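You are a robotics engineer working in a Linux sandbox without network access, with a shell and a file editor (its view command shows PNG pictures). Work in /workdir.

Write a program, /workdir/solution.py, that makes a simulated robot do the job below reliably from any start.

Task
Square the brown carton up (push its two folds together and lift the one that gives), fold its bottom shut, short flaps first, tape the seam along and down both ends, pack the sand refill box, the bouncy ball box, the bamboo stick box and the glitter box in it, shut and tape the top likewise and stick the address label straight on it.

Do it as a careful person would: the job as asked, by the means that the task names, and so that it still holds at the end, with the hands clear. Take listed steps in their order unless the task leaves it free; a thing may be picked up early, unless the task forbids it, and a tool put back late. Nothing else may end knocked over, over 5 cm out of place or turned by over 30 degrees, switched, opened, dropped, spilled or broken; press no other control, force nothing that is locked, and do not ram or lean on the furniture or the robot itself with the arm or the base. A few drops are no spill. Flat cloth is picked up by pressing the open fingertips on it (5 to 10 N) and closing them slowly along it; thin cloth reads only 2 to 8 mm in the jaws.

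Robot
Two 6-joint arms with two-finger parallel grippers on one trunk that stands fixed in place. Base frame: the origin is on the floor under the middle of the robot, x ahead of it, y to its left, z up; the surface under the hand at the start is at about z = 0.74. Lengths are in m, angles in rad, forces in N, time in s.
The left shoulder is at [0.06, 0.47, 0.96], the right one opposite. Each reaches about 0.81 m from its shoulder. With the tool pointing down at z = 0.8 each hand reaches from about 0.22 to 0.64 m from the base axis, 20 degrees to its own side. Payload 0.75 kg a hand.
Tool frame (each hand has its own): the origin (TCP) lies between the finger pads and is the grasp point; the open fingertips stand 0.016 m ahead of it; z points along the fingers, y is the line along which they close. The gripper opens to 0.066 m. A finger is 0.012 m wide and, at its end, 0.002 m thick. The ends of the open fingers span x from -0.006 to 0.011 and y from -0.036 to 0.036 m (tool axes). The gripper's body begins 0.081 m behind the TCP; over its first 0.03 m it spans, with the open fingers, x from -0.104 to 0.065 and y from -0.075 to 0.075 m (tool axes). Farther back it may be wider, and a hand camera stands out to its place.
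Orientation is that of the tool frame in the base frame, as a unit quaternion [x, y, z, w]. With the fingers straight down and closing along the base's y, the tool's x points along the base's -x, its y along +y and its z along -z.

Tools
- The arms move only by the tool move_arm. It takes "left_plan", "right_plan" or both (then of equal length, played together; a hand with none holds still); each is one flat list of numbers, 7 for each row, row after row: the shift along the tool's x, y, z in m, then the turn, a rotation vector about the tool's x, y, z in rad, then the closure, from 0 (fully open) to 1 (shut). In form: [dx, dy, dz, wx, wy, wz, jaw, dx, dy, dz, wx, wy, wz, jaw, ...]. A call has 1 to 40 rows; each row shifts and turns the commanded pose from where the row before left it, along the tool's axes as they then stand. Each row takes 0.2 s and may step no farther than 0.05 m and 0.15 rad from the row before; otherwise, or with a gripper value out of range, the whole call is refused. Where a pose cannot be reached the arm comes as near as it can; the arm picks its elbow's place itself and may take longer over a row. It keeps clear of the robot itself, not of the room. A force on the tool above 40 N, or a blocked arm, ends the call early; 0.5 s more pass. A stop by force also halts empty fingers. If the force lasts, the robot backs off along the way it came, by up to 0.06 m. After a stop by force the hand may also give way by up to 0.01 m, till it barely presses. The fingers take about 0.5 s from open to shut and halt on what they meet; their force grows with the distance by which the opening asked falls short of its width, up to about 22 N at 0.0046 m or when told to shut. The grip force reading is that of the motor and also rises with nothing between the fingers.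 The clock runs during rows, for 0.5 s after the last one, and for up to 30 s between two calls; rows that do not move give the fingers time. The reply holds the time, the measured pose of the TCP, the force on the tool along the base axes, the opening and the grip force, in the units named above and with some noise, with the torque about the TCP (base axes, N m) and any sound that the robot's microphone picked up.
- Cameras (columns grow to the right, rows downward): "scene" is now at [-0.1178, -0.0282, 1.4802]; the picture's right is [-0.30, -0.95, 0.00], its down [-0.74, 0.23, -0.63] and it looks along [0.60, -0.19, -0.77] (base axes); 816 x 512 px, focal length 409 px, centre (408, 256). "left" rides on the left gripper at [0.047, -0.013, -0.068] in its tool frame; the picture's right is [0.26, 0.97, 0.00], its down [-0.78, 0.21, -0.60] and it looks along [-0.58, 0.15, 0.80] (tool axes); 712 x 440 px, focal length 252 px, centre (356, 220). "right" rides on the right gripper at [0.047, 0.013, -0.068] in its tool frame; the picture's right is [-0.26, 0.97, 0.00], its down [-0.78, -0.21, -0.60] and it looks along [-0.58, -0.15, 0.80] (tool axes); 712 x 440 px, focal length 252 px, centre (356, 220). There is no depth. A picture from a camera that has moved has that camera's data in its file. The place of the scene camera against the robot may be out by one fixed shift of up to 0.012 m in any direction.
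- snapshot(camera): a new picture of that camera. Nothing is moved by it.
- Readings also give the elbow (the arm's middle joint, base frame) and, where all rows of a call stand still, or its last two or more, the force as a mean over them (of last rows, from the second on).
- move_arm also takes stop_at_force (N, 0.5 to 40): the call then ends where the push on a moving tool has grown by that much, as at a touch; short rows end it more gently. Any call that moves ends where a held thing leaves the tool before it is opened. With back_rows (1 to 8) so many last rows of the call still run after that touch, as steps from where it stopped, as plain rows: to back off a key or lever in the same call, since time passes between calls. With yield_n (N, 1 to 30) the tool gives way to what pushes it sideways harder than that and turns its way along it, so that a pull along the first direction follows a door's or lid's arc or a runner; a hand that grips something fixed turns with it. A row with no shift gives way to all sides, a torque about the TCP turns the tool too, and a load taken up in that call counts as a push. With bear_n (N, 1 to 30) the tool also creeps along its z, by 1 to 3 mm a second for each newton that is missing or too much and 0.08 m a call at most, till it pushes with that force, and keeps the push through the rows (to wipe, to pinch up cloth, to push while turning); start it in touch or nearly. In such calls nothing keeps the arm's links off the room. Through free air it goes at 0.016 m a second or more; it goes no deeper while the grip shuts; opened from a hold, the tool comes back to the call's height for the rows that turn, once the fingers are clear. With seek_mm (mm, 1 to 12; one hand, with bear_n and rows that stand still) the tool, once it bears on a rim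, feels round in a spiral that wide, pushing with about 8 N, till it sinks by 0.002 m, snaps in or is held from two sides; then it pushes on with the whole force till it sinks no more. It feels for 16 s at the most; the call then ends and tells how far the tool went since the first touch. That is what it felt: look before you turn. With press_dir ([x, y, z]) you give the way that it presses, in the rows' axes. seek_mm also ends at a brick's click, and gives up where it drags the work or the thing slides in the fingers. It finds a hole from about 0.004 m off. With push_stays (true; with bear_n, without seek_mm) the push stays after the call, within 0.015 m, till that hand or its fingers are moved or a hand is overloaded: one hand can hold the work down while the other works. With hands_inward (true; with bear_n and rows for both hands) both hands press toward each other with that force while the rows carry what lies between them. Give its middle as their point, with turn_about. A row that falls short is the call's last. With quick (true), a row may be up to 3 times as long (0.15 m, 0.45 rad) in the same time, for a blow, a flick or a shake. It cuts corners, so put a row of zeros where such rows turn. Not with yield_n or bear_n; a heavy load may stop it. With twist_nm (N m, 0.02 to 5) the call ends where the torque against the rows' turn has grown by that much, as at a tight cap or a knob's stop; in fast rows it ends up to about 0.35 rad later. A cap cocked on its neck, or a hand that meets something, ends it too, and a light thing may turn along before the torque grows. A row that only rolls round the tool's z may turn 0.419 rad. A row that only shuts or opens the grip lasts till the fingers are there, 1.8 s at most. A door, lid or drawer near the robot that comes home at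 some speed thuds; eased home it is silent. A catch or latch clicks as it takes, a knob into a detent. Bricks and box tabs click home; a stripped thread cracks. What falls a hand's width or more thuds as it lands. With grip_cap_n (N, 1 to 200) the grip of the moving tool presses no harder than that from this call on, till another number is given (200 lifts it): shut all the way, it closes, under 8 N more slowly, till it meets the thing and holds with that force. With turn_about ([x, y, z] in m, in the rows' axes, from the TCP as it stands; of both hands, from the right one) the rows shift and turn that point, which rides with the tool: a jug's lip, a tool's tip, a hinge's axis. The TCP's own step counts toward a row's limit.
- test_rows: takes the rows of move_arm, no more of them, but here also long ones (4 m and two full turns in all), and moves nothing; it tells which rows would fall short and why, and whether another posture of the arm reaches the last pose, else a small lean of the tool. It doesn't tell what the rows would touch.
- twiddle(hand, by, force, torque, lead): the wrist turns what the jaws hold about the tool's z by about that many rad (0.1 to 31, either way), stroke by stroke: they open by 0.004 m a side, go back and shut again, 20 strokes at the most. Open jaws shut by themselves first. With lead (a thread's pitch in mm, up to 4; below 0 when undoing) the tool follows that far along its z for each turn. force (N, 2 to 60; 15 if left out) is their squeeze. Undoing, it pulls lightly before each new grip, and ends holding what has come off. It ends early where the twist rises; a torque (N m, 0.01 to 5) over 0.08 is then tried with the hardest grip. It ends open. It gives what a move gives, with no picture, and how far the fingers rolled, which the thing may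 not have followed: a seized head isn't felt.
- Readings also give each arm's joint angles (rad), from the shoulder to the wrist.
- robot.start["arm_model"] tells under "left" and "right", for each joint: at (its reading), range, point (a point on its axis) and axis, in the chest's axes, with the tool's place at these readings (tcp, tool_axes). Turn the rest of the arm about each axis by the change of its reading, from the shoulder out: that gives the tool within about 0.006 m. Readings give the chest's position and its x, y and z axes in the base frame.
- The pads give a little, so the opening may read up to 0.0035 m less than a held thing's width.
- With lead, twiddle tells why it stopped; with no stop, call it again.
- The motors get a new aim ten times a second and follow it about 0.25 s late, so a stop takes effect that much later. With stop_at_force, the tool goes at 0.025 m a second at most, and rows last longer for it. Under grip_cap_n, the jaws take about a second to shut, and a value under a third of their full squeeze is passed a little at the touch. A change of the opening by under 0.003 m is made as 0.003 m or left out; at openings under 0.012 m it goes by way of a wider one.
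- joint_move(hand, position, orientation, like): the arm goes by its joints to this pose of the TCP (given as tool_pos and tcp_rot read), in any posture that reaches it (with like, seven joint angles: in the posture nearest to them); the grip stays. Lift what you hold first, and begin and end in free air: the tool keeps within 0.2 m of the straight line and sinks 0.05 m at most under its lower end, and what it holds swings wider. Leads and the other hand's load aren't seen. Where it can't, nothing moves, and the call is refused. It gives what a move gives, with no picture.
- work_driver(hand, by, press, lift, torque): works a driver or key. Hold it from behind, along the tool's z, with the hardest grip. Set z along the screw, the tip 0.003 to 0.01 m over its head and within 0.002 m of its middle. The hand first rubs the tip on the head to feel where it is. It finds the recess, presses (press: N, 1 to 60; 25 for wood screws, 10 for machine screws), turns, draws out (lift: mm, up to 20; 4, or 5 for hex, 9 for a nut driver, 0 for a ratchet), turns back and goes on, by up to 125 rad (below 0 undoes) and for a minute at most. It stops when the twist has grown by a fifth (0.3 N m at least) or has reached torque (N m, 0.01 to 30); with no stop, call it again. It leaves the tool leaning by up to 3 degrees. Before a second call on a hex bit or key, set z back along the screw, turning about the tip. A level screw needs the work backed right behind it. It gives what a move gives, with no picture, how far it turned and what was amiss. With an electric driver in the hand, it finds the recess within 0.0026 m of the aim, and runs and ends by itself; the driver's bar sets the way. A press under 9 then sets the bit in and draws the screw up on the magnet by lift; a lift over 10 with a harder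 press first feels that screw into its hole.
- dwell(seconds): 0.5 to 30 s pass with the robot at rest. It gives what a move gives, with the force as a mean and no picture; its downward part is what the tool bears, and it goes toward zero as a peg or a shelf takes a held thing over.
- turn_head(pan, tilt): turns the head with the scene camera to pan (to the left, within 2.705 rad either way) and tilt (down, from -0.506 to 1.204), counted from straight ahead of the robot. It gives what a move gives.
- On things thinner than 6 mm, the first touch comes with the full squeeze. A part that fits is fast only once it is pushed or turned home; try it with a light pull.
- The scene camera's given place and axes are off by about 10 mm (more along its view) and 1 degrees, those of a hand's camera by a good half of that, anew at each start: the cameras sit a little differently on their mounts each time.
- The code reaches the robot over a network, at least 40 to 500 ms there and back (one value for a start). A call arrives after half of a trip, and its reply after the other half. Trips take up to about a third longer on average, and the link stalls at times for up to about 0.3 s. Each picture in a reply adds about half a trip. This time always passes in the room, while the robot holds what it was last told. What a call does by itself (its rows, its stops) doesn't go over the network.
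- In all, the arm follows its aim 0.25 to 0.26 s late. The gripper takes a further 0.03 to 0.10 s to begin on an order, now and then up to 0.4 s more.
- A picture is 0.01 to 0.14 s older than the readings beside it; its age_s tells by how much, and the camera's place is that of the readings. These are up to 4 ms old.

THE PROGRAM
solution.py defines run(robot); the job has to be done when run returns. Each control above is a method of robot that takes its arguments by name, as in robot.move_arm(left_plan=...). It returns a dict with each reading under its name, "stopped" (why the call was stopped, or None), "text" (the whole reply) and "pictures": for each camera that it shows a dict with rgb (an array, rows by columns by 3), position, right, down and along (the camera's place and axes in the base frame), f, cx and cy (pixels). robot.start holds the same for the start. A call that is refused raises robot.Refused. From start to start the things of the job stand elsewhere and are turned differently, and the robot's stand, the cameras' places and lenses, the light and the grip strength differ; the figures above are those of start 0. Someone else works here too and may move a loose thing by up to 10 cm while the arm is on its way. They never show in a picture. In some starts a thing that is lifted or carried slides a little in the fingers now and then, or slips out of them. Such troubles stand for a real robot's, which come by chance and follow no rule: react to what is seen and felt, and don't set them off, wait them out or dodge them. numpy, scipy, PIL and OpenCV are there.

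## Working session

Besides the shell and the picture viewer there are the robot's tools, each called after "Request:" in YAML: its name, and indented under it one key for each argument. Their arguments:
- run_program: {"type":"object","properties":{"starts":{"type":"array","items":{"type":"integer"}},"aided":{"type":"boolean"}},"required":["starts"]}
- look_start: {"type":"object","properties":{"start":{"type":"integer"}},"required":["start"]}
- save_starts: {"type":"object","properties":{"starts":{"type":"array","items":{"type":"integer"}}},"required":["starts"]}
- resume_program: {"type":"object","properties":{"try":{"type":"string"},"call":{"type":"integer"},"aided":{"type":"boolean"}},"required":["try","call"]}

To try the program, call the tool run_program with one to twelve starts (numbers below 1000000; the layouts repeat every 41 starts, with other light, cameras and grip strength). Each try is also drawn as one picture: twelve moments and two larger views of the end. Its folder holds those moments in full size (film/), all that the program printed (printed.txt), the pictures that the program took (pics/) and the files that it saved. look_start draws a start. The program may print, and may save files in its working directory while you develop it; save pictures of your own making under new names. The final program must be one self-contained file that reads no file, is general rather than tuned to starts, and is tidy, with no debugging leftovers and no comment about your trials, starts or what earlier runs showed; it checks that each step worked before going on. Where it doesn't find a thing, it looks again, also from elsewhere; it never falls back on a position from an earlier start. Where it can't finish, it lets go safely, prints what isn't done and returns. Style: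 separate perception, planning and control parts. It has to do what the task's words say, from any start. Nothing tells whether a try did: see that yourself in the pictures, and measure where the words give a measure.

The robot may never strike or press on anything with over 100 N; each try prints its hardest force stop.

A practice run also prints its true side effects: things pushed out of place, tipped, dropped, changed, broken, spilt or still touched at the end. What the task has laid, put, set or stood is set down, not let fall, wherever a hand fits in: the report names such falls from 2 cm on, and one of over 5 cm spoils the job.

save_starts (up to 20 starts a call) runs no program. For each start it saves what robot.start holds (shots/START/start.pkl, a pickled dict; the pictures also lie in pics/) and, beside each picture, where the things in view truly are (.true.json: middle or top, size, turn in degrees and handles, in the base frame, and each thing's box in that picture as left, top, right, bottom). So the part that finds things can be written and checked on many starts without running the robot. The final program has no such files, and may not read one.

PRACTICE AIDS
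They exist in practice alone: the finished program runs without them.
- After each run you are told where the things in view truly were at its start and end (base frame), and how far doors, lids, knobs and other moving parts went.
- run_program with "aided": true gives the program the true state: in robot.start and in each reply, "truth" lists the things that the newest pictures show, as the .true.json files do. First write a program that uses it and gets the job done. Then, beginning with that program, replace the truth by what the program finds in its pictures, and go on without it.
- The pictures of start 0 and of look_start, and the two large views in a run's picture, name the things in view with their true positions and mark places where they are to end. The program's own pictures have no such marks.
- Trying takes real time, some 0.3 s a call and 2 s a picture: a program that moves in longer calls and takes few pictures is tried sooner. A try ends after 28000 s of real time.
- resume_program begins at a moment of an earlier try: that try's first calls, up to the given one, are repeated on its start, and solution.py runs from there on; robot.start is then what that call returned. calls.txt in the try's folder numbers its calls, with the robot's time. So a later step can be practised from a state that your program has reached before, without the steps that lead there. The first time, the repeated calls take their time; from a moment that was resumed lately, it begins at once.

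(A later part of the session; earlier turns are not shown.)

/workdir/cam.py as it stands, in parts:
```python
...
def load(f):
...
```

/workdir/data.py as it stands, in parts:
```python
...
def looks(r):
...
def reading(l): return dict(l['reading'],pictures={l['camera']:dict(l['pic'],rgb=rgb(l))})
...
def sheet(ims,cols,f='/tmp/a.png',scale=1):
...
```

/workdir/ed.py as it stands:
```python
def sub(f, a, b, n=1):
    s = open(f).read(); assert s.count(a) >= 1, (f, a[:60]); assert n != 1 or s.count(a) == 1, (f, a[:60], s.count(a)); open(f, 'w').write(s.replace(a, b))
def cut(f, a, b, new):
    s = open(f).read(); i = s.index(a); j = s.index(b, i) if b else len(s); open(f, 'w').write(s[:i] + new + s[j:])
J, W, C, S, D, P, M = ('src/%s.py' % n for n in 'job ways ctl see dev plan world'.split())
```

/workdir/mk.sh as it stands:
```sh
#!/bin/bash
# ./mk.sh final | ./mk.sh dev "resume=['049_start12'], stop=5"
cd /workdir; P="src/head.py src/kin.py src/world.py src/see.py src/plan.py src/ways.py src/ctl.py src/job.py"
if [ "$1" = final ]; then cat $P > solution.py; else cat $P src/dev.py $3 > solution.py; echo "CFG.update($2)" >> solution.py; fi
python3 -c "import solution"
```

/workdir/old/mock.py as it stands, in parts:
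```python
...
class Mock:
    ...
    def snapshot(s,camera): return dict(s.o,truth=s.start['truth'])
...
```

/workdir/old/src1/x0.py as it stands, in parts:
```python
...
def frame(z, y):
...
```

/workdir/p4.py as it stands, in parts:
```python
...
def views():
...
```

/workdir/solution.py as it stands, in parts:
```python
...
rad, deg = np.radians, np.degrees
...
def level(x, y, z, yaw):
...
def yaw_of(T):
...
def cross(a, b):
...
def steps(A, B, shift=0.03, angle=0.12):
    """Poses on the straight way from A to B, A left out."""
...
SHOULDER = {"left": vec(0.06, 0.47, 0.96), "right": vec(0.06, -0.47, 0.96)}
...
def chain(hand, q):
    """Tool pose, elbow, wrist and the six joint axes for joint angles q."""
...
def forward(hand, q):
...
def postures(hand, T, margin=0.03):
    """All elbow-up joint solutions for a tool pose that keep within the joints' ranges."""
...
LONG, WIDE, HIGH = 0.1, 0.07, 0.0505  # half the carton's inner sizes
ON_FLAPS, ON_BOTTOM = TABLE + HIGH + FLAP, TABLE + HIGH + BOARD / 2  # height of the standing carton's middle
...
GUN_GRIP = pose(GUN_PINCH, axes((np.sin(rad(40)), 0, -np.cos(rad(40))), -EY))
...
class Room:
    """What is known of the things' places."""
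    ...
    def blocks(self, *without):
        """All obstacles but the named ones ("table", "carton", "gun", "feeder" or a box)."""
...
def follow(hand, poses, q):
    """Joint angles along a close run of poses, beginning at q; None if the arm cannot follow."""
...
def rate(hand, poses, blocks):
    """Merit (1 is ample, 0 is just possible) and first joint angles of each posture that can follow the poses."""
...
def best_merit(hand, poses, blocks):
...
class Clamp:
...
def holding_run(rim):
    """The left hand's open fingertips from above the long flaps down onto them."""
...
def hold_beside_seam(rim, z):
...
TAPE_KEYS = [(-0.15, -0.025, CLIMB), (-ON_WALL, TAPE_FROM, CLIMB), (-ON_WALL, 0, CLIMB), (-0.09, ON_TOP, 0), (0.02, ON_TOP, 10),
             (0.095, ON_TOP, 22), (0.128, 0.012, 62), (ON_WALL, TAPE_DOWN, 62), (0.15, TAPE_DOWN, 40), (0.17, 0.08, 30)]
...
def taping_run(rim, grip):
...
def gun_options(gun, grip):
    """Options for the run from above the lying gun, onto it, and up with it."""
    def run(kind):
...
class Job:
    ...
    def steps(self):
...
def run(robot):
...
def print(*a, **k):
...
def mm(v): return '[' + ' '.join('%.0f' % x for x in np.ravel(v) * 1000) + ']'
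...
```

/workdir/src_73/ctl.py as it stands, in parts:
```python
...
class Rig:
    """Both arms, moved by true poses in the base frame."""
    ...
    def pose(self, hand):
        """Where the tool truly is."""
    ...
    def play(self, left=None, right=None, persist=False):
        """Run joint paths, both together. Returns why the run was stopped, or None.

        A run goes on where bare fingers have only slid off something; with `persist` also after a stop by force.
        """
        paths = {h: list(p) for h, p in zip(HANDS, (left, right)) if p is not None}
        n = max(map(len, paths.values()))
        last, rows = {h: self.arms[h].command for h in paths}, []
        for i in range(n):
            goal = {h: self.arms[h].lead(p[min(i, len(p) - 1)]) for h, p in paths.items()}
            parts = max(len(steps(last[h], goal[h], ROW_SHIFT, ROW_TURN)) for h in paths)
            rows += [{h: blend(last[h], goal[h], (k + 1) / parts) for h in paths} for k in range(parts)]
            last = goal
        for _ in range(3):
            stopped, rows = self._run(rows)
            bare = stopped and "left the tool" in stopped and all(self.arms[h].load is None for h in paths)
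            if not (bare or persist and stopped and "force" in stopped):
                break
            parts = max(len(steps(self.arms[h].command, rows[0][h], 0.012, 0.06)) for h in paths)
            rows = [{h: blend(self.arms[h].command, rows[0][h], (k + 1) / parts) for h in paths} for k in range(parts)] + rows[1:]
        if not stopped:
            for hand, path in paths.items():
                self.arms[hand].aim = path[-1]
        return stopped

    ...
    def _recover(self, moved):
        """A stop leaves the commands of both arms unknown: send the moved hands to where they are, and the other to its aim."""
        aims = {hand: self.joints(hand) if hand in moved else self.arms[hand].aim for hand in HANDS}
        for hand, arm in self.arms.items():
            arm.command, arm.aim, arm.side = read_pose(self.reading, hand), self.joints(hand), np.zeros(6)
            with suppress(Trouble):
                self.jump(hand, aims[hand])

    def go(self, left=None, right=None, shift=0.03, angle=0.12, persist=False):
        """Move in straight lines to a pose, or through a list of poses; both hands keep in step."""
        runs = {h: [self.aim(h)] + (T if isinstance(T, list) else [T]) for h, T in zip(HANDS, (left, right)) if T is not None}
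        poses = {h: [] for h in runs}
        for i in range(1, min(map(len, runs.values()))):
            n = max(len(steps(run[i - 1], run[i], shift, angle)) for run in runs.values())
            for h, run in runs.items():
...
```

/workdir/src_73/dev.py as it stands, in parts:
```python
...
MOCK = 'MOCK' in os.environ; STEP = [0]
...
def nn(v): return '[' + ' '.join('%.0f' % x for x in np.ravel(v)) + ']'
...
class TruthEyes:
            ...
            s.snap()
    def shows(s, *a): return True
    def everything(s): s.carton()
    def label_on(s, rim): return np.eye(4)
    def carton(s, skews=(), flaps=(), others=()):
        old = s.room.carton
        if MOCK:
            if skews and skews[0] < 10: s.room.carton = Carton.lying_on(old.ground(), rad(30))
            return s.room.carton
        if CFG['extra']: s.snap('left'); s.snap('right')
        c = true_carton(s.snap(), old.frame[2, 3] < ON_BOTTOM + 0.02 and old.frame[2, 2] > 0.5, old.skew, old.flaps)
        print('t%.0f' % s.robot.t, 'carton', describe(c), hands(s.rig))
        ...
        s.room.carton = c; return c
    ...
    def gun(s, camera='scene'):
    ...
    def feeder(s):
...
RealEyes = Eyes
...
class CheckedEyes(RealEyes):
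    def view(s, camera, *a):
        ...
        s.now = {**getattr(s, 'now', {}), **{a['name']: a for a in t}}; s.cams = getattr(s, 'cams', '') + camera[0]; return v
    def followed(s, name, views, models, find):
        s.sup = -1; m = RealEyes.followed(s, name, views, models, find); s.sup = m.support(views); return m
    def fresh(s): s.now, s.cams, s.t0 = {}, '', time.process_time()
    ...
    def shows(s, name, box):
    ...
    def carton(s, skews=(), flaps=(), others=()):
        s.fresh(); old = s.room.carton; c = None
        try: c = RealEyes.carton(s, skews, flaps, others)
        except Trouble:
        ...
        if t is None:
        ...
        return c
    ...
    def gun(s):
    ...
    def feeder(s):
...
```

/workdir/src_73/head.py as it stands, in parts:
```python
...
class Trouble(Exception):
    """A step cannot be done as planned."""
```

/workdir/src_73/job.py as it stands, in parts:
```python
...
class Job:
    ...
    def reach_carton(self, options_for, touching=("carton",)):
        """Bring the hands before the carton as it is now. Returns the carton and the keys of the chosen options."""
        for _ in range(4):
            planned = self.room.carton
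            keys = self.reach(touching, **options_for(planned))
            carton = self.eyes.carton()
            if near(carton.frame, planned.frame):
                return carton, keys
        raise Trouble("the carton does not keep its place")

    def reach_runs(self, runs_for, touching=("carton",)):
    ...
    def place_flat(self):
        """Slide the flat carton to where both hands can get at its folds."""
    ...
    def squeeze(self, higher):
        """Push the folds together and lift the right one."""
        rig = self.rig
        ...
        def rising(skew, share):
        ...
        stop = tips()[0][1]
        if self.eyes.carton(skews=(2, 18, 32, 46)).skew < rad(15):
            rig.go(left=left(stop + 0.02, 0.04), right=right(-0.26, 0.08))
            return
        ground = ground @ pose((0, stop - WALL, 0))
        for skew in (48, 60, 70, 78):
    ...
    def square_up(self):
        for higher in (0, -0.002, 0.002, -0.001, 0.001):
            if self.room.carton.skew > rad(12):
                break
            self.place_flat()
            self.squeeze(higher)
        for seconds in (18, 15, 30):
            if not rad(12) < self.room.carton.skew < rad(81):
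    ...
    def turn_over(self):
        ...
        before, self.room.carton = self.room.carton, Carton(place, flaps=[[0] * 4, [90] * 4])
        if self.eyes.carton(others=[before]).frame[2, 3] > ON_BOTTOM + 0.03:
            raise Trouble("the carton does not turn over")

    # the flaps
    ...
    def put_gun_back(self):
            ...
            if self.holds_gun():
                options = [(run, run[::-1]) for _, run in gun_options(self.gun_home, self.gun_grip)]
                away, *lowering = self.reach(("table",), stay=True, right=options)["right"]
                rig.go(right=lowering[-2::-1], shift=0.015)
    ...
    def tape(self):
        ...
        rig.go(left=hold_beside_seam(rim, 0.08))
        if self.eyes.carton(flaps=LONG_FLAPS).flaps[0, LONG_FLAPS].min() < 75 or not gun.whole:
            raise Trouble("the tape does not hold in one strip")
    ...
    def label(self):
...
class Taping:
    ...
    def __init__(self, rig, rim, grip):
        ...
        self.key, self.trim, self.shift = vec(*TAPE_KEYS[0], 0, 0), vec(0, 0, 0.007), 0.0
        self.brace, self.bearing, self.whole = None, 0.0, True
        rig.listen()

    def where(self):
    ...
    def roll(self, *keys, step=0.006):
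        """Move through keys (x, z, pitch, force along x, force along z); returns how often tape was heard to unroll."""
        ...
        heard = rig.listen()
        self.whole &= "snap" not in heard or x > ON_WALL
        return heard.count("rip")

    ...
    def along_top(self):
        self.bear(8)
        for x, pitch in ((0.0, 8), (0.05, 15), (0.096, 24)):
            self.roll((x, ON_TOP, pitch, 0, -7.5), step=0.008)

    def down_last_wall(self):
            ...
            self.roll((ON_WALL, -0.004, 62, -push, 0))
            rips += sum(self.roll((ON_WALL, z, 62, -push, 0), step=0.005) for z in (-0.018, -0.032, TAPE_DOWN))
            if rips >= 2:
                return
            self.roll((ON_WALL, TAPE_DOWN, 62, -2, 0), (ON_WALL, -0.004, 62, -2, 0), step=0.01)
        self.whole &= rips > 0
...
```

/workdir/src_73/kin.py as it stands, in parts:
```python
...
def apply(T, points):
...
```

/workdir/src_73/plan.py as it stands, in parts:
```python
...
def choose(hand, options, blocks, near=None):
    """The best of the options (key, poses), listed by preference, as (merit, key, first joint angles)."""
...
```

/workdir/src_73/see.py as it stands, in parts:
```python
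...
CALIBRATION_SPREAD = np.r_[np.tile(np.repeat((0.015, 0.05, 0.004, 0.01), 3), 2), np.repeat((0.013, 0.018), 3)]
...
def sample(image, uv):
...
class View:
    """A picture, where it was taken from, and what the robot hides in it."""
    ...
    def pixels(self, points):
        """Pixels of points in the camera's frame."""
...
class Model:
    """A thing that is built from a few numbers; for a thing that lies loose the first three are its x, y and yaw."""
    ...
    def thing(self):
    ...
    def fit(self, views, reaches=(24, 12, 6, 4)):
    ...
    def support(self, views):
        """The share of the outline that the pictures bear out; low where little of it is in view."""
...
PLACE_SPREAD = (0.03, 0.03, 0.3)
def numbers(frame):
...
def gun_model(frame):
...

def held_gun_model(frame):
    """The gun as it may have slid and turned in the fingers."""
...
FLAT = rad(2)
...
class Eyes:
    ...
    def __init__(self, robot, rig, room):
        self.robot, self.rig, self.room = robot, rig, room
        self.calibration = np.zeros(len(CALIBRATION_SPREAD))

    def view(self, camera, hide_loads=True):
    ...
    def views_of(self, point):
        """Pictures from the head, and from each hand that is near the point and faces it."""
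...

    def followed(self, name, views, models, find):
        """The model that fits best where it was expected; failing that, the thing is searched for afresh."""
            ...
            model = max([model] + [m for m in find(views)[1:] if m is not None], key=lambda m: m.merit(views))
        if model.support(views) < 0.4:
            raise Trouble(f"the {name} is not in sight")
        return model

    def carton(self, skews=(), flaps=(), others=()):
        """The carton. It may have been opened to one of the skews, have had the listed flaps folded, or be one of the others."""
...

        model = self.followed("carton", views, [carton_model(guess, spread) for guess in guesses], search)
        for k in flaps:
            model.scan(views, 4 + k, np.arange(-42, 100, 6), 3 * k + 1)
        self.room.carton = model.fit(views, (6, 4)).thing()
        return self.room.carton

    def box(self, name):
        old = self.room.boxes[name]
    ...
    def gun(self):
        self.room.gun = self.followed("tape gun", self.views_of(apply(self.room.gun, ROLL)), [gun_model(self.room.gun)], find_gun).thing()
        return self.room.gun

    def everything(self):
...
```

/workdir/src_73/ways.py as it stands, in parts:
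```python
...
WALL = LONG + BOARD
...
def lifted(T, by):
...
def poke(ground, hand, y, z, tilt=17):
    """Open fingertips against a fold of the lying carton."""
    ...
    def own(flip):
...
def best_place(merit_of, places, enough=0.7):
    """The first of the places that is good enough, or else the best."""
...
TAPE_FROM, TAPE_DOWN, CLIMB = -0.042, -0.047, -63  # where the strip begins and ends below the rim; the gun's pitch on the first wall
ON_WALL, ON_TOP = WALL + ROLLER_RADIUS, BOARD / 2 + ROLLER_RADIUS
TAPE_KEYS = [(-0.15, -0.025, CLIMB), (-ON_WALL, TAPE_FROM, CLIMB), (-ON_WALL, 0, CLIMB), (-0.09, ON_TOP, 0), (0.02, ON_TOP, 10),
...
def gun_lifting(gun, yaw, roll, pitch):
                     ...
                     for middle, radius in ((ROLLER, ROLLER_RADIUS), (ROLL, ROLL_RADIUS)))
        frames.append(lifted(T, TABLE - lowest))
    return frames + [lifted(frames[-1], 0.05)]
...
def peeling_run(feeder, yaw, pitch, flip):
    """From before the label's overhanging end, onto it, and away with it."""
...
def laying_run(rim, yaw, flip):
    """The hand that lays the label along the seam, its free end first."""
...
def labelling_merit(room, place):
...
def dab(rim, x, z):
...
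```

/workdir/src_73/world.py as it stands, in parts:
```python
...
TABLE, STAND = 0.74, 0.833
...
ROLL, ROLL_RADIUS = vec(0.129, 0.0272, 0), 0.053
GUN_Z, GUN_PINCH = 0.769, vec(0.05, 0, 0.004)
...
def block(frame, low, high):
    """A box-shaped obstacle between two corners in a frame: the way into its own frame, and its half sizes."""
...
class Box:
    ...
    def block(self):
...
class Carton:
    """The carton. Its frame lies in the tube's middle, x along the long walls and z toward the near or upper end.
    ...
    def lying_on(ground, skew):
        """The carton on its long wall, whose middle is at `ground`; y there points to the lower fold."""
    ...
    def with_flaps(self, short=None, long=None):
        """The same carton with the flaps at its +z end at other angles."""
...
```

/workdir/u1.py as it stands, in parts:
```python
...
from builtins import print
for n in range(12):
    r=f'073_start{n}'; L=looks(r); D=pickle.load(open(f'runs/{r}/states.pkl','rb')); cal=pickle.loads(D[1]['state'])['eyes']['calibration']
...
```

```bash
cd /workdir; sed -i 's/^for n in range(12):/class Refused(Exception): pass\nfor n in range(12):/' u1.py; timeout 300 python3 u1.py
```

```text
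0 0.75>0.74 [0 -1 1] 0.75>0.74 [-1 -1 2] 0.74>0.72 [-1 -1 3] 0.75>0.75 [0 -1 1]
1 0.70>0.69 [-1 -1 1] 0.71>0.70 [-1 -1 1] 0.71>0.70 [-1 -1 1] 0.72>0.68 [-1 -1 2]
2 0.75>0.77 [1 -0 -0] 0.76>0.77 [1 -1 0] 0.75>0.76 [1 -0 -0] 0.74>0.79 [1 -0 0]
3 0.82>0.79 [-0 -0 1] 0.79>0.76 [-1 -1 2] 0.80>0.80 [-0 -0 1] 0.80>0.78 [-1 -0 1]
4 0.69>0.73 [1 0 -1] 0.72>0.73 [-0 -0 0] 0.73>0.73 [-0 -0 0] 0.75>0.75 [0 0 -0]
5 0.77>0.76 [-0 -1 1] 0.77>0.76 [-1 -1 1] 0.76>0.75 [-1 -0 1] 0.77>0.75 [-1 -1 1]
6 0.74>0.75 [0 -0 1] 0.72>0.71 [-1 -1 3] 0.73>0.73 [-1 -1 2] 0.71>0.73 [1 -0 1]
7 0.75>0.74 [1 -0 1] 0.77>0.78 [-0 -0 1] 0.75>0.75 [0 -0 1] 0.77>0.76 [1 -0 1]
8 0.69>0.70 [1 -1 2]
9 0.41>0.69 [3 -2 3] 0.45>0.72 [3 -2 2] 0.43>0.70 [2 -3 4]
10 0.80>0.82 [0 -0 1]
11 0.63>0.64 [2 -0 -1] 0.65>0.69 [3 -0 -1] 0.59>0.63 [2 -1 -1] 0.66>0.72 [2 -0 -0]
```

```bash
cd /workdir; cat > u2.py <<'E'
from data import *
from solution import *
from builtins import print
class Refused(Exception): pass
def room_of(n,step):
    D=pickle.load(open(f'runs/073_start{n}/states.pkl','rb')); d=pickle.loads(D[step]['state']); r=Room(); r.__dict__.update(d['room']); return r,d
if __name__=='__main__':
  room,_=room_of(2,13)
  for z in (ON_FLAPS,ON_BOTTOM):
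    rim=level(0.37,-0.12,z+HIGH,rad(126)); run=taping_run(rim,GUN_GRIP)
    m,q=max(rate('right',run,room.blocks('carton','gun')),key=lambda k:k[0]); print('merit',m)
    for k,T in zip(TAPE_KEYS,run):
        w=follow('right',steps(forward('right',q),T),q); q=w[-1]
        Tt,elbow,wrist,ax=chain('right',q); lev=T[:3,3]-np.array([SHOULDER['right']]*2+[elbow]+[wrist]*3); J=np.vstack([np.cross(ax,lev).T,ax.T])
        print(np.round(k,3),q,'wrist',mm(wrist),'smin %.3f'%np.linalg.svd(J)[1][-1])
  for z in (ON_FLAPS,ON_BOTTOM):
    print('z',z)
    for y in (-0.12,-0.14,-0.16,-0.18,-0.2):
      row=[]
      for x,yaw in product((0.355,0.37,0.385),(124,128,133)):
        rim=level(x,y,z+HIGH,rad(yaw)); b=room.blocks('carton','gun')
        row.append('%.1f/%.1f/%.1f'%(best_merit('left',[hold_beside_seam(rim,0)],b),best_merit('left',holding_run(rim),b),best_merit('right',taping_run(rim,GUN_GRIP),b)))
      print(y,*row)
  room,d=room_of(10,7); j=d['job']; print(j['gun_home'][:3,3],deg(yaw_of(j['gun_home'])),j['gun_grip'][:3,3])
  for g in (GUN_GRIP,j['gun_grip']): print([round(best_merit('right',run[::-1],room.blocks('table')),1) for _,run in gun_options(j['gun_home'],g)])
  print([round(best_merit('right',run,room.blocks('table')),1) for _,run in gun_options(j['gun_home'],GUN_GRIP)])
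  print(postures('right',j['gun_home']@GUN_GRIP,-0.2),postures('right',j['gun_home']@j['gun_grip'],-0.2))
E
timeout 300 python3 u2.py
```

```text
merit 0.2490258371333911
[ -0.15   -0.025 -63.   ] [-0.225  0.584  1.627  1.373  1.337 -0.977] wrist [504 -572 998] smin 0.156
[ -0.116  -0.042 -63.   ] [-0.173  0.555  1.755  1.431  1.28  -1.072] wrist [484 -544 981] smin 0.165
[ -0.116   0.    -63.   ] [-0.173  0.468  1.736  1.401  1.296 -0.962] wrist [484 -544 1023] smin 0.164
[-0.09   0.014  0.   ] [ 0.553 -0.19   1.854  0.101  0.609 -0.131] wrist [316 -312 1238] smin 0.113
[ 0.02   0.014 10.   ] [ 1.072 -0.089  1.743 -0.64   0.803  0.65 ] wrist [219 -179 1239] smin 0.145
[ 0.095  0.014 22.   ] [ 1.384  0.179  1.447 -0.885  1.132  0.81 ] wrist [136 -66 1228] smin 0.137
[ 0.128  0.012 62.   ] [ 1.65   0.916  0.64  -1.264  1.66   0.4  ] wrist [14 102 1100] smin 0.053
[ 0.116 -0.047 62.   ] [ 1.639  0.887  0.894 -1.255  1.58   0.61 ] wrist [22 92 1041] smin 0.083
[ 0.15  -0.047 40.   ] [ 1.587  0.628  1.085 -1.07   1.4    0.807] wrist [52 51 1126] smin 0.103
[ 0.17  0.08 30.  ] [ 1.555  0.593  0.625 -0.936  1.572  0.497] wrist [68 29 1279] smin 0.051
merit 0.5952631036756837
[ -0.15   -0.025 -63.   ] [-0.225  0.732  1.63   1.411  1.31  -1.131] wrist [504 -572 930] smin 0.156
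[ -0.116  -0.042 -63.   ] [-0.173  0.718  1.746  1.478  1.262 -1.231] wrist [484 -544 913] smin 0.164
[ -0.116   0.    -63.   ] [-0.173  0.615  1.758  1.45   1.272 -1.136] wrist [484 -544 955] smin 0.165
[-0.09   0.014  0.   ] [ 0.553 -0.144  2.039  0.156  0.379 -0.193] wrist [316 -312 1170] smin 0.078
[ 0.02   0.014 10.   ] [ 1.072 -0.045  1.926 -0.813  0.633  0.879] wrist [219 -179 1171] smin 0.125
[ 0.095  0.014 22.   ] [ 1.384  0.217  1.626 -0.981  1.003  1.009] wrist [136 -66 1160] smin 0.148
[ 0.128  0.012 62.   ] [ 1.65   0.953  0.798 -1.253  1.6    0.585] wrist [14 102 1031] smin 0.072
[ 0.116 -0.047 62.   ] [ 1.639  0.981  0.946 -1.257  1.534  0.75 ] wrist [22 92 972] smin 0.089
[ 0.15  -0.047 40.   ] [ 1.587  0.691  1.205 -1.105  1.314  0.973] wrist [52 51 1057] smin 0.115
[ 0.17  0.08 30.  ] [ 1.555  0.513  0.995 -0.956  1.402  0.733] wrist [68 29 1211] smin 0.093
z 0.8605
-0.12 0.5/0.2/-0.3 0.9/0.7/0.5 1.0/1.0/0.9 0.3/0.1/-0.2 0.6/0.5/0.5 1.0/1.0/1.0 -0.2/-0.1/-0.1 0.4/0.4/0.5 0.8/1.0/1.0
-0.14 0.2/0.3/0.5 0.6/0.7/0.8 0.9/1.0/1.0 -1.0/0.1/0.5 0.3/0.6/0.8 0.7/1.0/1.0 -1.0/-0.0/0.5 -0.1/0.4/0.8 0.5/1.0/1.0
-0.16 -1.0/0.3/0.8 0.2/0.8/1.0 0.7/1.0/1.0 -1.0/0.2/0.8 -1.0/0.7/1.0 0.4/1.0/1.0 -1.0/0.0/0.8 -1.0/0.5/1.0 0.1/1.0/1.0
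-0.18 -1.0/0.4/1.0 -1.0/0.9/1.0 0.3/1.0/1.0 -1.0/0.3/1.0 -1.0/0.7/1.0 -0.1/1.0/1.0 -1.0/0.1/1.0 -1.0/0.6/1.0 -1.0/1.0/1.0
-0.2 -1.0/0.4/1.0 -1.0/0.9/1.0 -1.0/1.0/1.0 -1.0/0.3/1.0 -1.0/0.8/1.0 -1.0/1.0/1.0 -1.0/0.2/1.0 -1.0/0.7/1.0 -1.0/1.0/1.0
z 0.79225
-0.12 0.7/0.9/0.3 1.0/1.0/0.8 1.0/1.0/1.0 0.4/0.8/0.3 0.8/1.0/0.8 1.0/1.0/1.0 0.1/0.7/0.3 0.5/0.9/0.9 0.9/1.0/0.6
-0.14 0.3/0.8/0.7 0.7/1.0/1.0 1.0/1.0/1.0 -1.0/0.7/0.8 0.5/1.0/1.0 0.9/1.0/1.0 -1.0/0.5/0.8 0.1/0.8/1.0 0.6/1.0/0.6
-0.16 -1.0/0.7/1.0 0.4/1.0/1.0 0.8/1.0/1.0 -1.0/0.6/1.0 -1.0/0.9/1.0 0.6/1.0/1.0 -1.0/0.4/1.0 -1.0/0.7/1.0 0.3/1.0/0.6
-0.18 -1.0/0.6/1.0 -1.0/1.0/1.0 0.4/1.0/1.0 -1.0/0.5/1.0 -1.0/0.8/1.0 0.1/1.0/1.0 -1.0/0.3/1.0 -1.0/0.7/1.0 -1.0/1.0/0.6
-0.2 -1.0/0.6/1.0 -1.0/1.0/1.0 -1.0/1.0/1.0 -1.0/0.4/1.0 -1.0/0.8/1.0 -1.0/1.0/1.0 -1.0/0.3/1.0 -1.0/0.7/1.0 -1.0/1.0/0.6
[ 0.443 -0.498  0.769] -2.4257995722827275 [0.049 0.    0.002]
[-1.0, -1.0, -1.0, -1.0, -1.0, -1.0, -1.0, -1.0, -1.0, -1.0, -1.0, -1.0, np.float64(0.6), -1.0, -1.0, -1.0, -1.0, -1.0, np.float64(0.5), -1.0]
[-1.0, -1.0, -1.0, -1.0, -1.0, -1.0, -1.0, -1.0, -1.0, -1.0, -1.0, -1.0, -1.0, -1.0, -1.0, -1.0, -1.0, -1.0, -1.0, -1.0]
[-1.0, -1.0, -1.0, -1.0, -1.0, -1.0, -1.0, -1.0, -1.0, -1.0, -1.0, -1.0, np.float64(0.6), -1.0, -1.0, -1.0, -1.0, -1.0, np.float64(0.5), -1.0]
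[array([-0.081,  0.464,  2.273,  3.056,  0.294,  0.053]), array([-0.081,  0.464,  2.273, -0.086, -0.294, -3.089])] [array([-0.08 ,  0.462,  2.256,  3.04 ,  0.237,  0.069]), array([-0.08 ,  0.462,  2.256, -0.102, -0.237, -3.072])]
```

```bash
cd /workdir; cat > u3.py <<'E'
from u2 import *
ims=[]
for n in (0,1,2,3,4,5,6,7,8,11):
    r=f'073_start{n}'; L=looks(r); room,d=room_of(n,8); cal=d['eyes']['calibration']
    S=[(i,l) for i,l in enumerate(L) if l['step']==8 and l['camera']=='scene']
    out=[]
    for i,l in S[:2]:
        v=View('scene',reading(l),cal,l['loads']); c=[m for m in L[i+1:] if m['camera']=='scene'][0]['room']['carton'] if l is S[1][1] else l['room']['carton']
        top=level(*c.frame[:2,3],ON_FLAPS+HIGH,yaw_of(c.frame))
        x,y=np.meshgrid(np.linspace(-0.085,0.085,30),np.linspace(-0.055,0.055,20))
        uv=v.pixels(apply(v.inward@top,np.dstack([x,y,0*x]))); b=sample(v.rgb[...,0],uv)[sample(v.blind,uv)==0]
        out.append('n%d q%s ratio %.2f'%(len(b),nn(np.percentile(b,(10,50,90))),np.percentile(b,15)/np.percentile(b,90)))
        ctr=uv.mean((0,1)).astype(int); im=cv2.imread(l['file']); ims.append(im[ctr[1]-60:ctr[1]+90,ctr[0]-100:ctr[0]+100])
    print(n,*out)
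sheet(ims,6)
room,_=room_of(2,6); bad=0; N=0
rng=np.random.default_rng(0)
for k in range(150):
    g=level(rng.uniform(0.31,0.46),rng.uniform(-0.65,-0.35),GUN_Z,rad(rng.uniform(-30,25))); room.gun=g
    m=choose('right',gun_options(g,GUN_GRIP),room.blocks('gun','table','carton'))[0]
    if m<0.2: print(mm(g[:2,3]),'%.0f %.1f'%(deg(yaw_of(g)),m),end='; ')
E
timeout 500 python3 u3.py
```

```text
0 n574 q[254 254 255] ratio 1.00 n600 q[87 155 175] ratio 0.54
1 n583 q[242 244 245] ratio 0.99 n600 q[71 120 139] ratio 0.57
2 n576 q[223 224 225] ratio 0.99 n600 q[66 111 126] ratio 0.56
3 n576 q[253 254 255] ratio 1.00 n600 q[80 136 155] ratio 0.55
4 n585 q[240 242 244] ratio 0.98 n600 q[72 131 150] ratio 0.54
5 n574 q[252 253 254] ratio 0.99 n600 q[78 135 155] ratio 0.55
6 n547 q[231 233 235] ratio 0.99 n600 q[68 122 144] ratio 0.52
7 n580 q[254 255 255] ratio 1.00 n600 q[78 135 155] ratio 0.54
8 n577 q[254 254 255] ratio 1.00 n600 q[65 124 145] ratio 0.51
11 n582 q[254 255 255] ratio 1.00 n600 q[81 142 160] ratio 0.57
```

View /tmp/a.png

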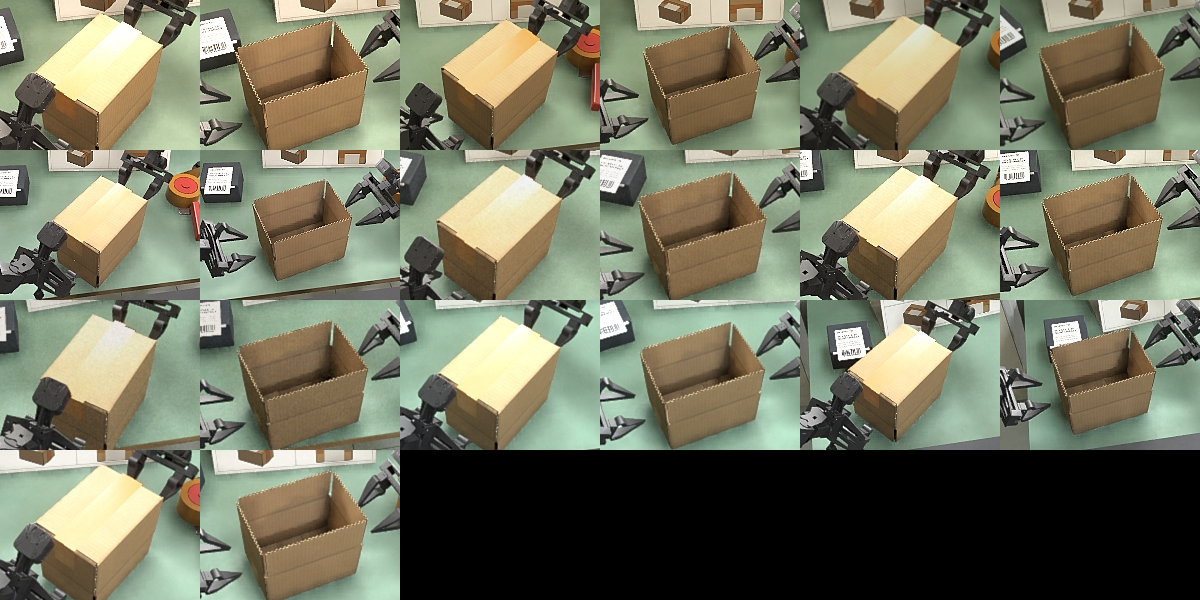

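```bash
cd /workdir; cat > e_.py <<'E'
from ed import *
# gun: close look
sub(S,'''def held_gun_model(frame):''','''def near_gun_model(frame):
    """The gun as one hand sees it, whose own height is not quite known."""
    return Model(lambda x: level(x[0], x[1], x[3], x[2]) @ pose(-ROLL), gun_shapes, [*numbers(frame @ pose(ROLL)), GUN_Z],
                 (*PLACE_SPREAD, 0.01))


def held_gun_model(frame):''')
sub(S,'''        self.room.gun = self.followed("tape gun", self.views_of(apply(self.room.gun, ROLL)), [gun_model(self.room.gun)], find_gun).thing()
        return self.room.gun
''','''        views = self.views_of(apply(self.room.gun, ROLL))
        self.room.gun = self.followed("tape gun", views, [gun_model(self.room.gun)], find_gun).thing()
        if views[-1].camera == "right":
            model = near_gun_model(self.room.gun).fit(views[-1:], (12, 6, 4, 4))
            if model.support(views[-1:]) > self.SURE:
                self.room.gun = model.thing()
        return self.room.gun
''')
sub(W,"frames.append(lifted(T, TABLE - lowest))","frames.append(lifted(T, gun[2, 3] - GUN_Z + TABLE - lowest))")
sub(J,'''                options = [(run, run[::-1]) for _, run in gun_options(self.gun_home, self.gun_grip)]
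''','''                options = [(run, run[::-1]) for grip in (self.gun_grip, GUN_GRIP) for _, run in gun_options(self.gun_home, grip)]
''')
# turning over
sub(S,'''    def box(self, name):''','''    def shut_on_top(self, carton):
        """Whether an evenly lit face is seen where a shut end would be uppermost, and not the shaded inside."""
        view, (x, y) = self.view("scene"), np.meshgrid(np.linspace(-0.085, 0.085, 30), np.linspace(-0.055, 0.055, 20))
        top = level(*carton.frame[:2, 3], ON_FLAPS + HIGH, yaw_of(carton.frame))
        uv = view.pixels(apply(view.inward @ top, np.dstack([x, y, 0 * x])))
        shade = sample(view.brightness, uv)[sample(view.blind, uv) == 0]
        return len(shade) > 100 and np.percentile(shade, 15) > 0.8 * np.percentile(shade, 90)

    def box(self, name):''')
sub(J,'''        if self.eyes.carton(others=[before]).frame[2, 3] > ON_BOTTOM + 0.03:
            raise Trouble("the carton does not turn over")
''','''        carton = self.eyes.carton()
        if self.eyes.shut_on_top(carton):
            self.room.carton = Carton(lifted(carton.frame, ON_FLAPS - ON_BOTTOM), flaps=before.flaps)
            raise Trouble("the carton does not turn over")
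''')
# squeeze
sub(S,'''        self.room.carton = model.fit(views, (6, 4)).thing()
''','''        self.room.carton, self.sure = model.fit(views, (6, 4)).thing(), model.support(views) > self.SURE
''')
sub(S,'''        self.calibration = np.zeros(len(CALIBRATION_SPREAD))
''','''        self.calibration, self.sure = np.zeros(len(CALIBRATION_SPREAD)), True
''')
sub(J,'''        """Push the folds together and lift the right one."""''','''        """Push the folds together and lift the right one. Returns how much higher to push if it has to be done again."""''')
sub(J,'''        if self.eyes.carton(skews=(2, 18, 32, 46)).skew < rad(15):
            rig.go(left=left(stop + 0.02, 0.04), right=right(-0.26, 0.08))
            return
''','''        with suppress(Trouble):
            self.eyes.carton(skews=(2, 18, 32, 46))
        if not self.eyes.sure:
            rig.go(right=[rising(*k) for k in ((22, 0.5), (8, 0.2), (2, 0))], shift=0.008)
        if self.room.carton.skew < rad(15) or not self.eyes.sure:
            rig.go(left=left(stop + 0.02, 0.04), right=[right(-0.26, 0.01), right(-0.26, 0.08)][self.eyes.sure:])
            self.room.carton = Carton.lying_on(ground, FLAT)
            return 0.002 if not self.eyes.sure else -0.0015
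''')
E
python3 e_.py; grep -n "def squeeze" -A48 src/job.py | tail -26
```

```text
232-
233-        def rising(skew, share):
234-            return right(began + 2 * WIDE * (1 - np.cos(rad(skew))) + share * (y - began),
235-                         high + 2 * WIDE * np.sin(rad(skew)) - 0.005)
236-
237-        rig.go(right=[rising(*k) for k in ((4, 1), (8, 1), (14, 0.95), (22, 0.85), (30, 0.7))], shift=0.004)
238-        stop = tips()[0][1]
239-        with suppress(Trouble):
240-            self.eyes.carton(skews=(2, 18, 32, 46))
241-        if not self.eyes.sure:
242-            rig.go(right=[rising(*k) for k in ((22, 0.5), (8, 0.2), (2, 0))], shift=0.008)
243-        if self.room.carton.skew < rad(15) or not self.eyes.sure:
244-            rig.go(left=left(stop + 0.02, 0.04), right=[right(-0.26, 0.01), right(-0.26, 0.08)][self.eyes.sure:])
245-            self.room.carton = Carton.lying_on(ground, FLAT)
246-            return 0.002 if not self.eyes.sure else -0.0015
247-        ground = ground @ pose((0, stop - WALL, 0))
248-        for skew in (48, 60, 70, 78):
249-            rig.go(left=poke(ground, "left", WALL - 0.004, low - 0.001, 17 + 0.46 * (skew - 30)),
250-                   right=bend(ground, skew, -0.009), shift=0.012)
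251-        rig.go(right=[bend(ground, 60, 0.005), bend(ground, 45, 0.02)])
252-        rig.go(left=poke(ground, "left", WALL + 0.025, 0.03, 35))
253-        self.eyes.carton(skews=(2, 18, 32, 46))
254-
255-    def bend_over(self, seconds):
256-        """Bend the carton beyond square, so that it springs back to square."""
257-        rig = self.rig
```

```bash
cd /workdir; cat > e_.py <<'E'
from ed import *
sub(S,"self.room.carton, self.sure = model.fit(views, (6, 4)).thing(), model.support(views) > self.SURE","self.room.carton = model.fit(views, (6, 4)).thing()")
sub(S,"self.calibration, self.sure = np.zeros(len(CALIBRATION_SPREAD)), True","self.calibration = np.zeros(len(CALIBRATION_SPREAD))")
sub(S,"def followed(self, name, views, models, find):","def followed(self, name, views, models, find, least=0.4):")
sub(S,"        if model.support(views) < 0.4:\n            raise","        if model.support(views) < least:\n            raise")
sub(S,"def carton(self, skews=(), flaps=(), others=()):","def carton(self, skews=(), flaps=(), others=(), least=0.4):")
sub(S,"for guess in guesses], search)","for guess in guesses], search, least)")
cut(J,"        with suppress(Trouble):\n            self.eyes.carton(skews=(2, 18, 32, 46))\n        if not self.eyes.sure:","        ground = ground @ pose((0, stop - WALL, 0))",'''        try:
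            correction = -0.0015 * (self.eyes.carton(skews=(2, 18, 32, 46), least=0.6).skew < rad(15))
        except Trouble:
            correction = 0.002  # both layers have come up together
            rig.go(right=[rising(22, 0.5), rising(8, 0.2), rising(2, 0), right(-0.26, 0.01)], shift=0.008)
        if correction:
            rig.go(left=left(stop + 0.02, 0.04), right=right(-0.26, 0.08))
            self.eyes.carton(skews=(2, 18, 32, 46))
            return correction
''')
sub(J,'''        rig.go(left=poke(ground, "left", WALL + 0.025, 0.03, 35))
        self.eyes.carton(skews=(2, 18, 32, 46))
''','''        rig.go(left=poke(ground, "left", WALL + 0.025, 0.03, 35))
        self.eyes.carton(skews=(2, 18, 32, 46))
        return 0.0
''')
sub(J,'''        for higher in (0, -0.002, 0.002, -0.001, 0.001):
            if self.room.carton.skew > rad(12):
                break
            self.place_flat()
            self.squeeze(higher)
''','''        higher = 0.0
        for _ in range(5):
            if self.room.carton.skew > rad(12):
                break
            self.place_flat()
            higher += self.squeeze(higher)
            higher = higher if abs(higher) < 0.0042 else -0.4 * higher
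''')
sub(J,".min() < 75 or not gun.whole",".min() < 62 or not gun.whole")
sub(J,'''        self.whole &= "snap" not in heard or x > ON_WALL
''','''        self.whole &= "snap" not in heard or x > ON_WALL or (x > 0 and z < -0.03)
''')
sub(J,'''        for x, pitch in ((0.0, 8), (0.05, 15), (0.096, 24)):
            self.roll((x, ON_TOP, pitch, 0, -7.5), step=0.008)
''','''        for x, pitch in ((0.0, 8), (0.048, 15), (0.092, 23)):
            behind = self.key
            for push in (8, 10.5):
                if self.roll((x, ON_TOP, pitch, 0, -push), step=0.008) or push > 10:
                    break
                self.roll((behind[0], ON_TOP, behind[2], 0, -3), (behind[0], ON_TOP, behind[2], 0, -10.5), step=0.01)
''')
sub(J,"for z in (-0.018, -0.032, TAPE_DOWN))","for z in (-0.017, -0.03, self.end))")
sub(J,"self.roll((ON_WALL, TAPE_DOWN, 62, -2, 0), (ON_WALL","self.roll((ON_WALL, self.end, 62, -2, 0), (ON_WALL")
sub(J,"        self.brace, self.bearing, self.whole = None, 0.0, True\n","        self.brace, self.bearing, self.whole = None, 0.0, True\n        self.end = TAPE_DOWN if rim[2, 3] > ON_FLAPS else SECOND_TAPE_DOWN\n")
sub(W,"ON_WALL, ON_TOP = ","SECOND_TAPE_DOWN = -0.039  # the top's strip ends where the bottom's comes up the wall\nON_WALL, ON_TOP = ")
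sub(J,"        for _ in range(3):\n            try:\n                return step()","        for _ in range(4):\n            try:\n                return step()")
sub(D,"def carton(s, skews=(), flaps=(), others=()):","def carton(s, skews=(), flaps=(), others=(), least=0.4):",2)
sub(D,"RealEyes.carton(s, skews, flaps, others)","RealEyes.carton(s, skews, flaps, others, least)")
sub(D,"def followed(s, name, views, models, find):\n        s.sup = -1; m = RealEyes.followed(s, name, views, models, find)","def followed(s, name, views, models, find, least=0.4):\n        s.sup = -1; m = RealEyes.followed(s, name, views, models, find, least)")
sub(D,"    def shows(s, *a): return True\n","    def shows(s, *a): return True\n    def shut_on_top(s, c): return False\n")
E
python3 e_.py; cat ed.py; cat > /tmp/lab.py <<'E'
_steps = Job.steps
def _lab(s):
    rig, room = s.rig, s.room
    print('wall', time.strftime('%H:%M:%S'))
    flat = room.carton
    _furn = room.furniture
    room.furniture = lambda: _furn() + [flat.block()]
    def merit(place):
        rim = lifted(place, HIGH)
        m = best_merit('right', [dab(rim, x, 0) for x in (-0.09, 0.06)], room.blocks('carton')[1:])
        if m > 0: m = min(m, max(best_merit('left', laying_run(rim, 0, f), room.blocks('carton')) for f in (1, -1)))
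        return m
    m, place = best_place(merit, [level(0.112, y, STAND - 0.002 - HIGH, rad(yaw)) for y in (-0.05, 0, -0.1, 0.05) for yaw in (58, 52, 64)], 0.5)
    print('place', m, mm(place[:3, 3]), deg(yaw_of(place)))
    room.carton = Carton(place, flaps=np.full((2, 4), 90))
    s.eyes.carton = lambda *a, **k: room.carton
    s.set_for = lambda *a, **k: None
    rig.verbose = 2; rig.robot.step = 15
    s.label()
Job.steps = lambda s: [_steps(s)[0], ('label', partial(_lab, s))]
def _att(s, step):
    try: return step()
    except s.troubles as why: return why
Job.attempt = _att
_play2 = Rig.play
def _pic_play(s, *a, **k):
    r = _play2(s, *a, **k)
    if s.verbose > 1 and not MOCK: s.robot.snapshot(camera='left')
    return r
Rig.play = _pic_play
E
./mk.sh dev "truth=True" /tmp/lab.py; timeout 200 python3 mock.py 2 2>&1 | tail; cat mock.py | tail -25
```

```text
def sub(f, a, b, n=1):
    s = open(f).read(); assert s.count(a) >= 1, (f, a[:60]); assert n != 1 or s.count(a) == 1, (f, a[:60], s.count(a)); open(f, 'w').write(s.replace(a, b))
def cut(f, a, b, new):
    s = open(f).read(); i = s.index(a); j = s.index(b, i) if b else len(s); open(f, 'w').write(s[:i] + new + s[j:])
J, W, C, S, D, P, M = ('src/%s.py' % n for n in 'job ways ctl see dev plan world'.split())
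                       ~~~~~~~~~~^^^^^^^^^^^^^^^^^^^^^^^^^^^^^^^^^^^^^^^^^^^^^^^^^^^^^^^^^^^^
  File "/workdir/solution.py", line 1872, in reach
    return self.rig.begin(self.room.blocks(), self.room.blocks(*touching), options, rest)
           ~~~~~~~~~~~~~~^^^^^^^^^^^^^^^^^^^^^^^^^^^^^^^^^^^^^^^^^^^^^^^^^^^^^^^^^^^^^^^^
  File "/workdir/mock.py", line 44, in begin
    return _c(rig,blocks,work,options,goals)
  File "/workdir/solution.py", line 1764, in begin
    raise Trouble(f"the {hand} hand cannot work at {np.round(own[0][1][-1][:3, 3], 2)}")
                                                             ~~~^^^
IndexError: list index out of range
    S.Rig.begin=begin
    _p=S.Rig.press
    def press(rig,hand,poses,point,force):
        r=_p(rig,hand,poses,point,force); room=rig.room
        if np.ndim(force)>1: return r
        pass; g=poses[-1]@S.inv(poses[0])@room.carton.ground(); print(*(('   dragged',hand,S.mm(g[:2,3]),round(S.deg(S.yaw_of(g)))) if force[2]<-7 else ('   nudged',hand,S.mm((poses[-1]-poses[0])[:2,3])))); return r
    S.Rig.press=press
    _i=S.Job.__init__
    def init(j,r): _i(j,r); j.rig.room=j.room
    S.Job.__init__=init
    S.Taping.where=lambda s:S.vec(s.key[0],0,s.key[1])
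    verbose='-v' in sys.argv
    for n in [int(a) for a in sys.argv[1:] if a!='-v']:
        m=Mock(n); b=io.StringIO()
        try:
            with contextlib.redirect_stdout(b): S.run(m)
        finally:
            L=b.getvalue().splitlines()
            if verbose: print('\n'.join(L))
            else:
                out=[]; step=''
                for l in L:
                    if l.startswith('## '): step=l.split()[1]
                    elif 'jump' not in l and 'dragged' not in l: out.append(step+':'+' '.join(l.split())[:150])
                print(n,'t',round(m.t),' | '.join(out[:14]))
```

```bash
cd /workdir; cat > e_.py <<'E'
from ed import *
sub(C,'''raise Trouble(f"the {hand} hand cannot work at {np.round(own[0][1][-1][:3, 3], 2)}")''','''raise Trouble(f"the {hand} hand cannot get at its work")''')
E
python3 e_.py; cat > u4.py <<'E'
from u2 import *
room,_=room_of(2,13); b=room.blocks('carton')
for yaw in (40,50,60,70,80):
  for x in (0.112,0.13):
    print(yaw,x,*['%.1f/%.1f/%.1f'%(best_merit('right', [dab(rim, x, 0) for x in (-0.09, 0.06)], b[1:]),*[best_merit('left', laying_run(rim, 0, f), b[1:]) for f in (1,-1)]) for y in (-0.15,-0.1,-0.05,0,0.05,0.1) for rim in [level(x,y,STAND-0.002,rad(yaw))]])
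for n in (0,1,2,5,11):
    room,_=room_of(n,13); room.carton=room.carton.with_flaps(90,90); c=room.carton; b=room.blocks('carton')
    print(n,mm(room.feeder[:3,3]),round(deg(yaw_of(room.feeder))),'merit here %.2f'%labelling_merit(room,c.frame),'pref %.2f'%labelling_merit(room,level(0.37,-0.16,ON_BOTTOM,rad(125))))
    print('   lay',{(y,f):round(float(best_merit('left',laying_run(c.rim(),y,f),b)),1) for y in (0,-20,20,-40,-55) for f in (1,-1)})
    print('   peel',{(y,f):round(float(best_merit('left',peeling_run(room.feeder,y,25,f),room.blocks('feeder'))),1) for y in (0,-20,20,-40,-55) for f in (1,-1)})
E
timeout 300 python3 u4.py
```

```text
40 0.112 1.0/1.0/1.0 1.0/1.0/1.0 1.0/1.0/1.0 1.0/1.0/1.0 1.0/1.0/1.0 1.0/1.0/1.0
40 0.13 1.0/1.0/1.0 1.0/1.0/1.0 1.0/1.0/1.0 1.0/1.0/1.0 1.0/1.0/1.0 1.0/1.0/1.0
50 0.112 1.0/1.0/1.0 1.0/1.0/1.0 1.0/1.0/1.0 1.0/1.0/1.0 1.0/1.0/1.0 1.0/1.0/1.0
50 0.13 1.0/1.0/1.0 1.0/1.0/1.0 1.0/1.0/1.0 1.0/1.0/1.0 1.0/1.0/1.0 1.0/1.0/1.0
60 0.112 1.0/1.0/1.0 1.0/1.0/1.0 1.0/1.0/1.0 1.0/1.0/1.0 1.0/1.0/1.0 1.0/1.0/1.0
60 0.13 0.9/1.0/1.0 1.0/1.0/1.0 1.0/1.0/1.0 1.0/1.0/1.0 1.0/1.0/1.0 1.0/1.0/1.0
70 0.112 0.4/1.0/1.0 0.7/1.0/1.0 0.8/1.0/1.0 1.0/1.0/1.0 1.0/1.0/1.0 1.0/1.0/1.0
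70 0.13 0.4/1.0/1.0 0.6/1.0/1.0 0.7/1.0/1.0 1.0/1.0/1.0 1.0/1.0/1.0 1.0/1.0/1.0
80 0.112 -1.0/1.0/1.0 -1.0/1.0/1.0 -1.0/1.0/1.0 -1.0/1.0/1.0 -1.0/1.0/1.0 -1.0/0.6/0.6
80 0.13 -1.0/1.0/1.0 -1.0/1.0/1.0 -1.0/1.0/1.0 -1.0/1.0/1.0 -1.0/1.0/1.0 -1.0/0.9/0.9
0 [567 91 815] 10 merit here 1.00 pref 1.00
   lay {(0, 1): 0.3, (0, -1): 0.3, (-20, 1): 0.4, (-20, -1): 0.4, (20, 1): 1.0, (20, -1): 1.0, (-40, 1): 1.0, (-40, -1): 1.0, (-55, 1): 1.0, (-55, -1): 1.0}
   peel {(0, 1): -0.2, (0, -1): 0.8, (-20, 1): -0.2, (-20, -1): 1.0, (20, 1): -1.2, (20, -1): -1.2, (-40, 1): 1.0, (-40, -1): 1.0, (-55, 1): 1.0, (-55, -1): 1.0}
1 [612 224 815] 7 merit here 1.00 pref 1.00
   lay {(0, 1): 0.2, (0, -1): 0.2, (-20, 1): 0.6, (-20, -1): 0.6, (20, 1): 1.0, (20, -1): 1.0, (-40, 1): 1.0, (-40, -1): 1.0, (-55, 1): 1.0, (-55, -1): 1.0}
   peel {(0, 1): 1.0, (0, -1): 1.0, (-20, 1): 1.0, (-20, -1): 1.0, (20, 1): 1.0, (20, -1): 1.0, (-40, 1): 1.0, (-40, -1): 1.0, (-55, 1): 1.0, (-55, -1): 1.0}
2 [590 139 815] 32 merit here 1.00 pref 1.00
   lay {(0, 1): 0.2, (0, -1): 0.2, (-20, 1): 0.6, (-20, -1): 0.6, (20, 1): 1.0, (20, -1): 1.0, (-40, 1): 1.0, (-40, -1): 1.0, (-55, 1): 1.0, (-55, -1): 1.0}
   peel {(0, 1): -0.2, (0, -1): -0.2, (-20, 1): 0.7, (-20, -1): 0.9, (20, 1): -1.0, (20, -1): -1.0, (-40, 1): 0.6, (-40, -1): 1.0, (-55, 1): 1.0, (-55, -1): 1.0}
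5 [653 108 815] 0 merit here 1.00 pref 1.00
   lay {(0, 1): 0.0, (0, -1): 0.0, (-20, 1): 0.9, (-20, -1): 0.9, (20, 1): 1.0, (20, -1): 1.0, (-40, 1): 1.0, (-40, -1): 1.0, (-55, 1): 1.0, (-55, -1): 1.0}
   peel {(0, 1): 1.0, (0, -1): 1.0, (-20, 1): 1.0, (-20, -1): 1.0, (20, 1): 0.5, (20, -1): 0.5, (-40, 1): 0.8, (-40, -1): 0.8, (-55, 1): 1.0, (-55, -1): 1.0}
11 [611 202 815] -21 merit here 1.00 pref 1.00
   lay {(0, 1): 0.3, (0, -1): 0.3, (-20, 1): 0.4, (-20, -1): 0.4, (20, 1): 1.0, (20, -1): 1.0, (-40, 1): 1.0, (-40, -1): 1.0, (-55, 1): 1.0, (-55, -1): 1.0}
   peel {(0, 1): 1.0, (0, -1): 1.0, (-20, 1): 1.0, (-20, -1): 1.0, (20, 1): 1.0, (20, -1): 1.0, (-40, 1): 1.0, (-40, -1): 1.0, (-55, 1): 1.0, (-55, -1): 1.0}
```

```bash
cd /workdir; sed -i 's/room.furniture = lambda: _furn() + \[flat.block()\]/room.furniture = lambda: [block(np.eye(4), (-0.2, -0.7, 0), (0.187, 0.7, STAND - 0.025))] + _furn()[1:] + [flat.block()]/; s/for y in (-0.05, 0, -0.1, 0.05) for yaw in (58, 52, 64)/for y in (-0.03,) for yaw in (55,)/' /tmp/lab.py; ./mk.sh dev "truth=True" /tmp/lab.py; timeout 200 python3 mock.py 2 1 5 0 2>&1 | tail -5;  ./mk.sh dev "watch=600" /tmp/lab.py
```

```text
2 t 62 1:wall 04:30:12 | 1:place 0.3809217150294317 [112 -30 780] 55.0 | 1:low merit {'left': 0.41, 'right': 1.0}
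1 t 63 1:wall 04:30:13 | 1:place 0.3809217150294317 [112 -30 780] 55.0 | 1:low merit {'left': 0.38, 'right': 1.0}
5 t 53 1:wall 04:30:13 | 1:place 0.3809217150294317 [112 -30 780] 55.0 | 1:low merit {'left': 0.38, 'right': 1.0}
0 t 62 1:wall 04:30:14 | 1:place 0.3809217150294317 [112 -30 780] 55.0 | 1:low merit {'left': 0.38, 'right': 1.0}
```

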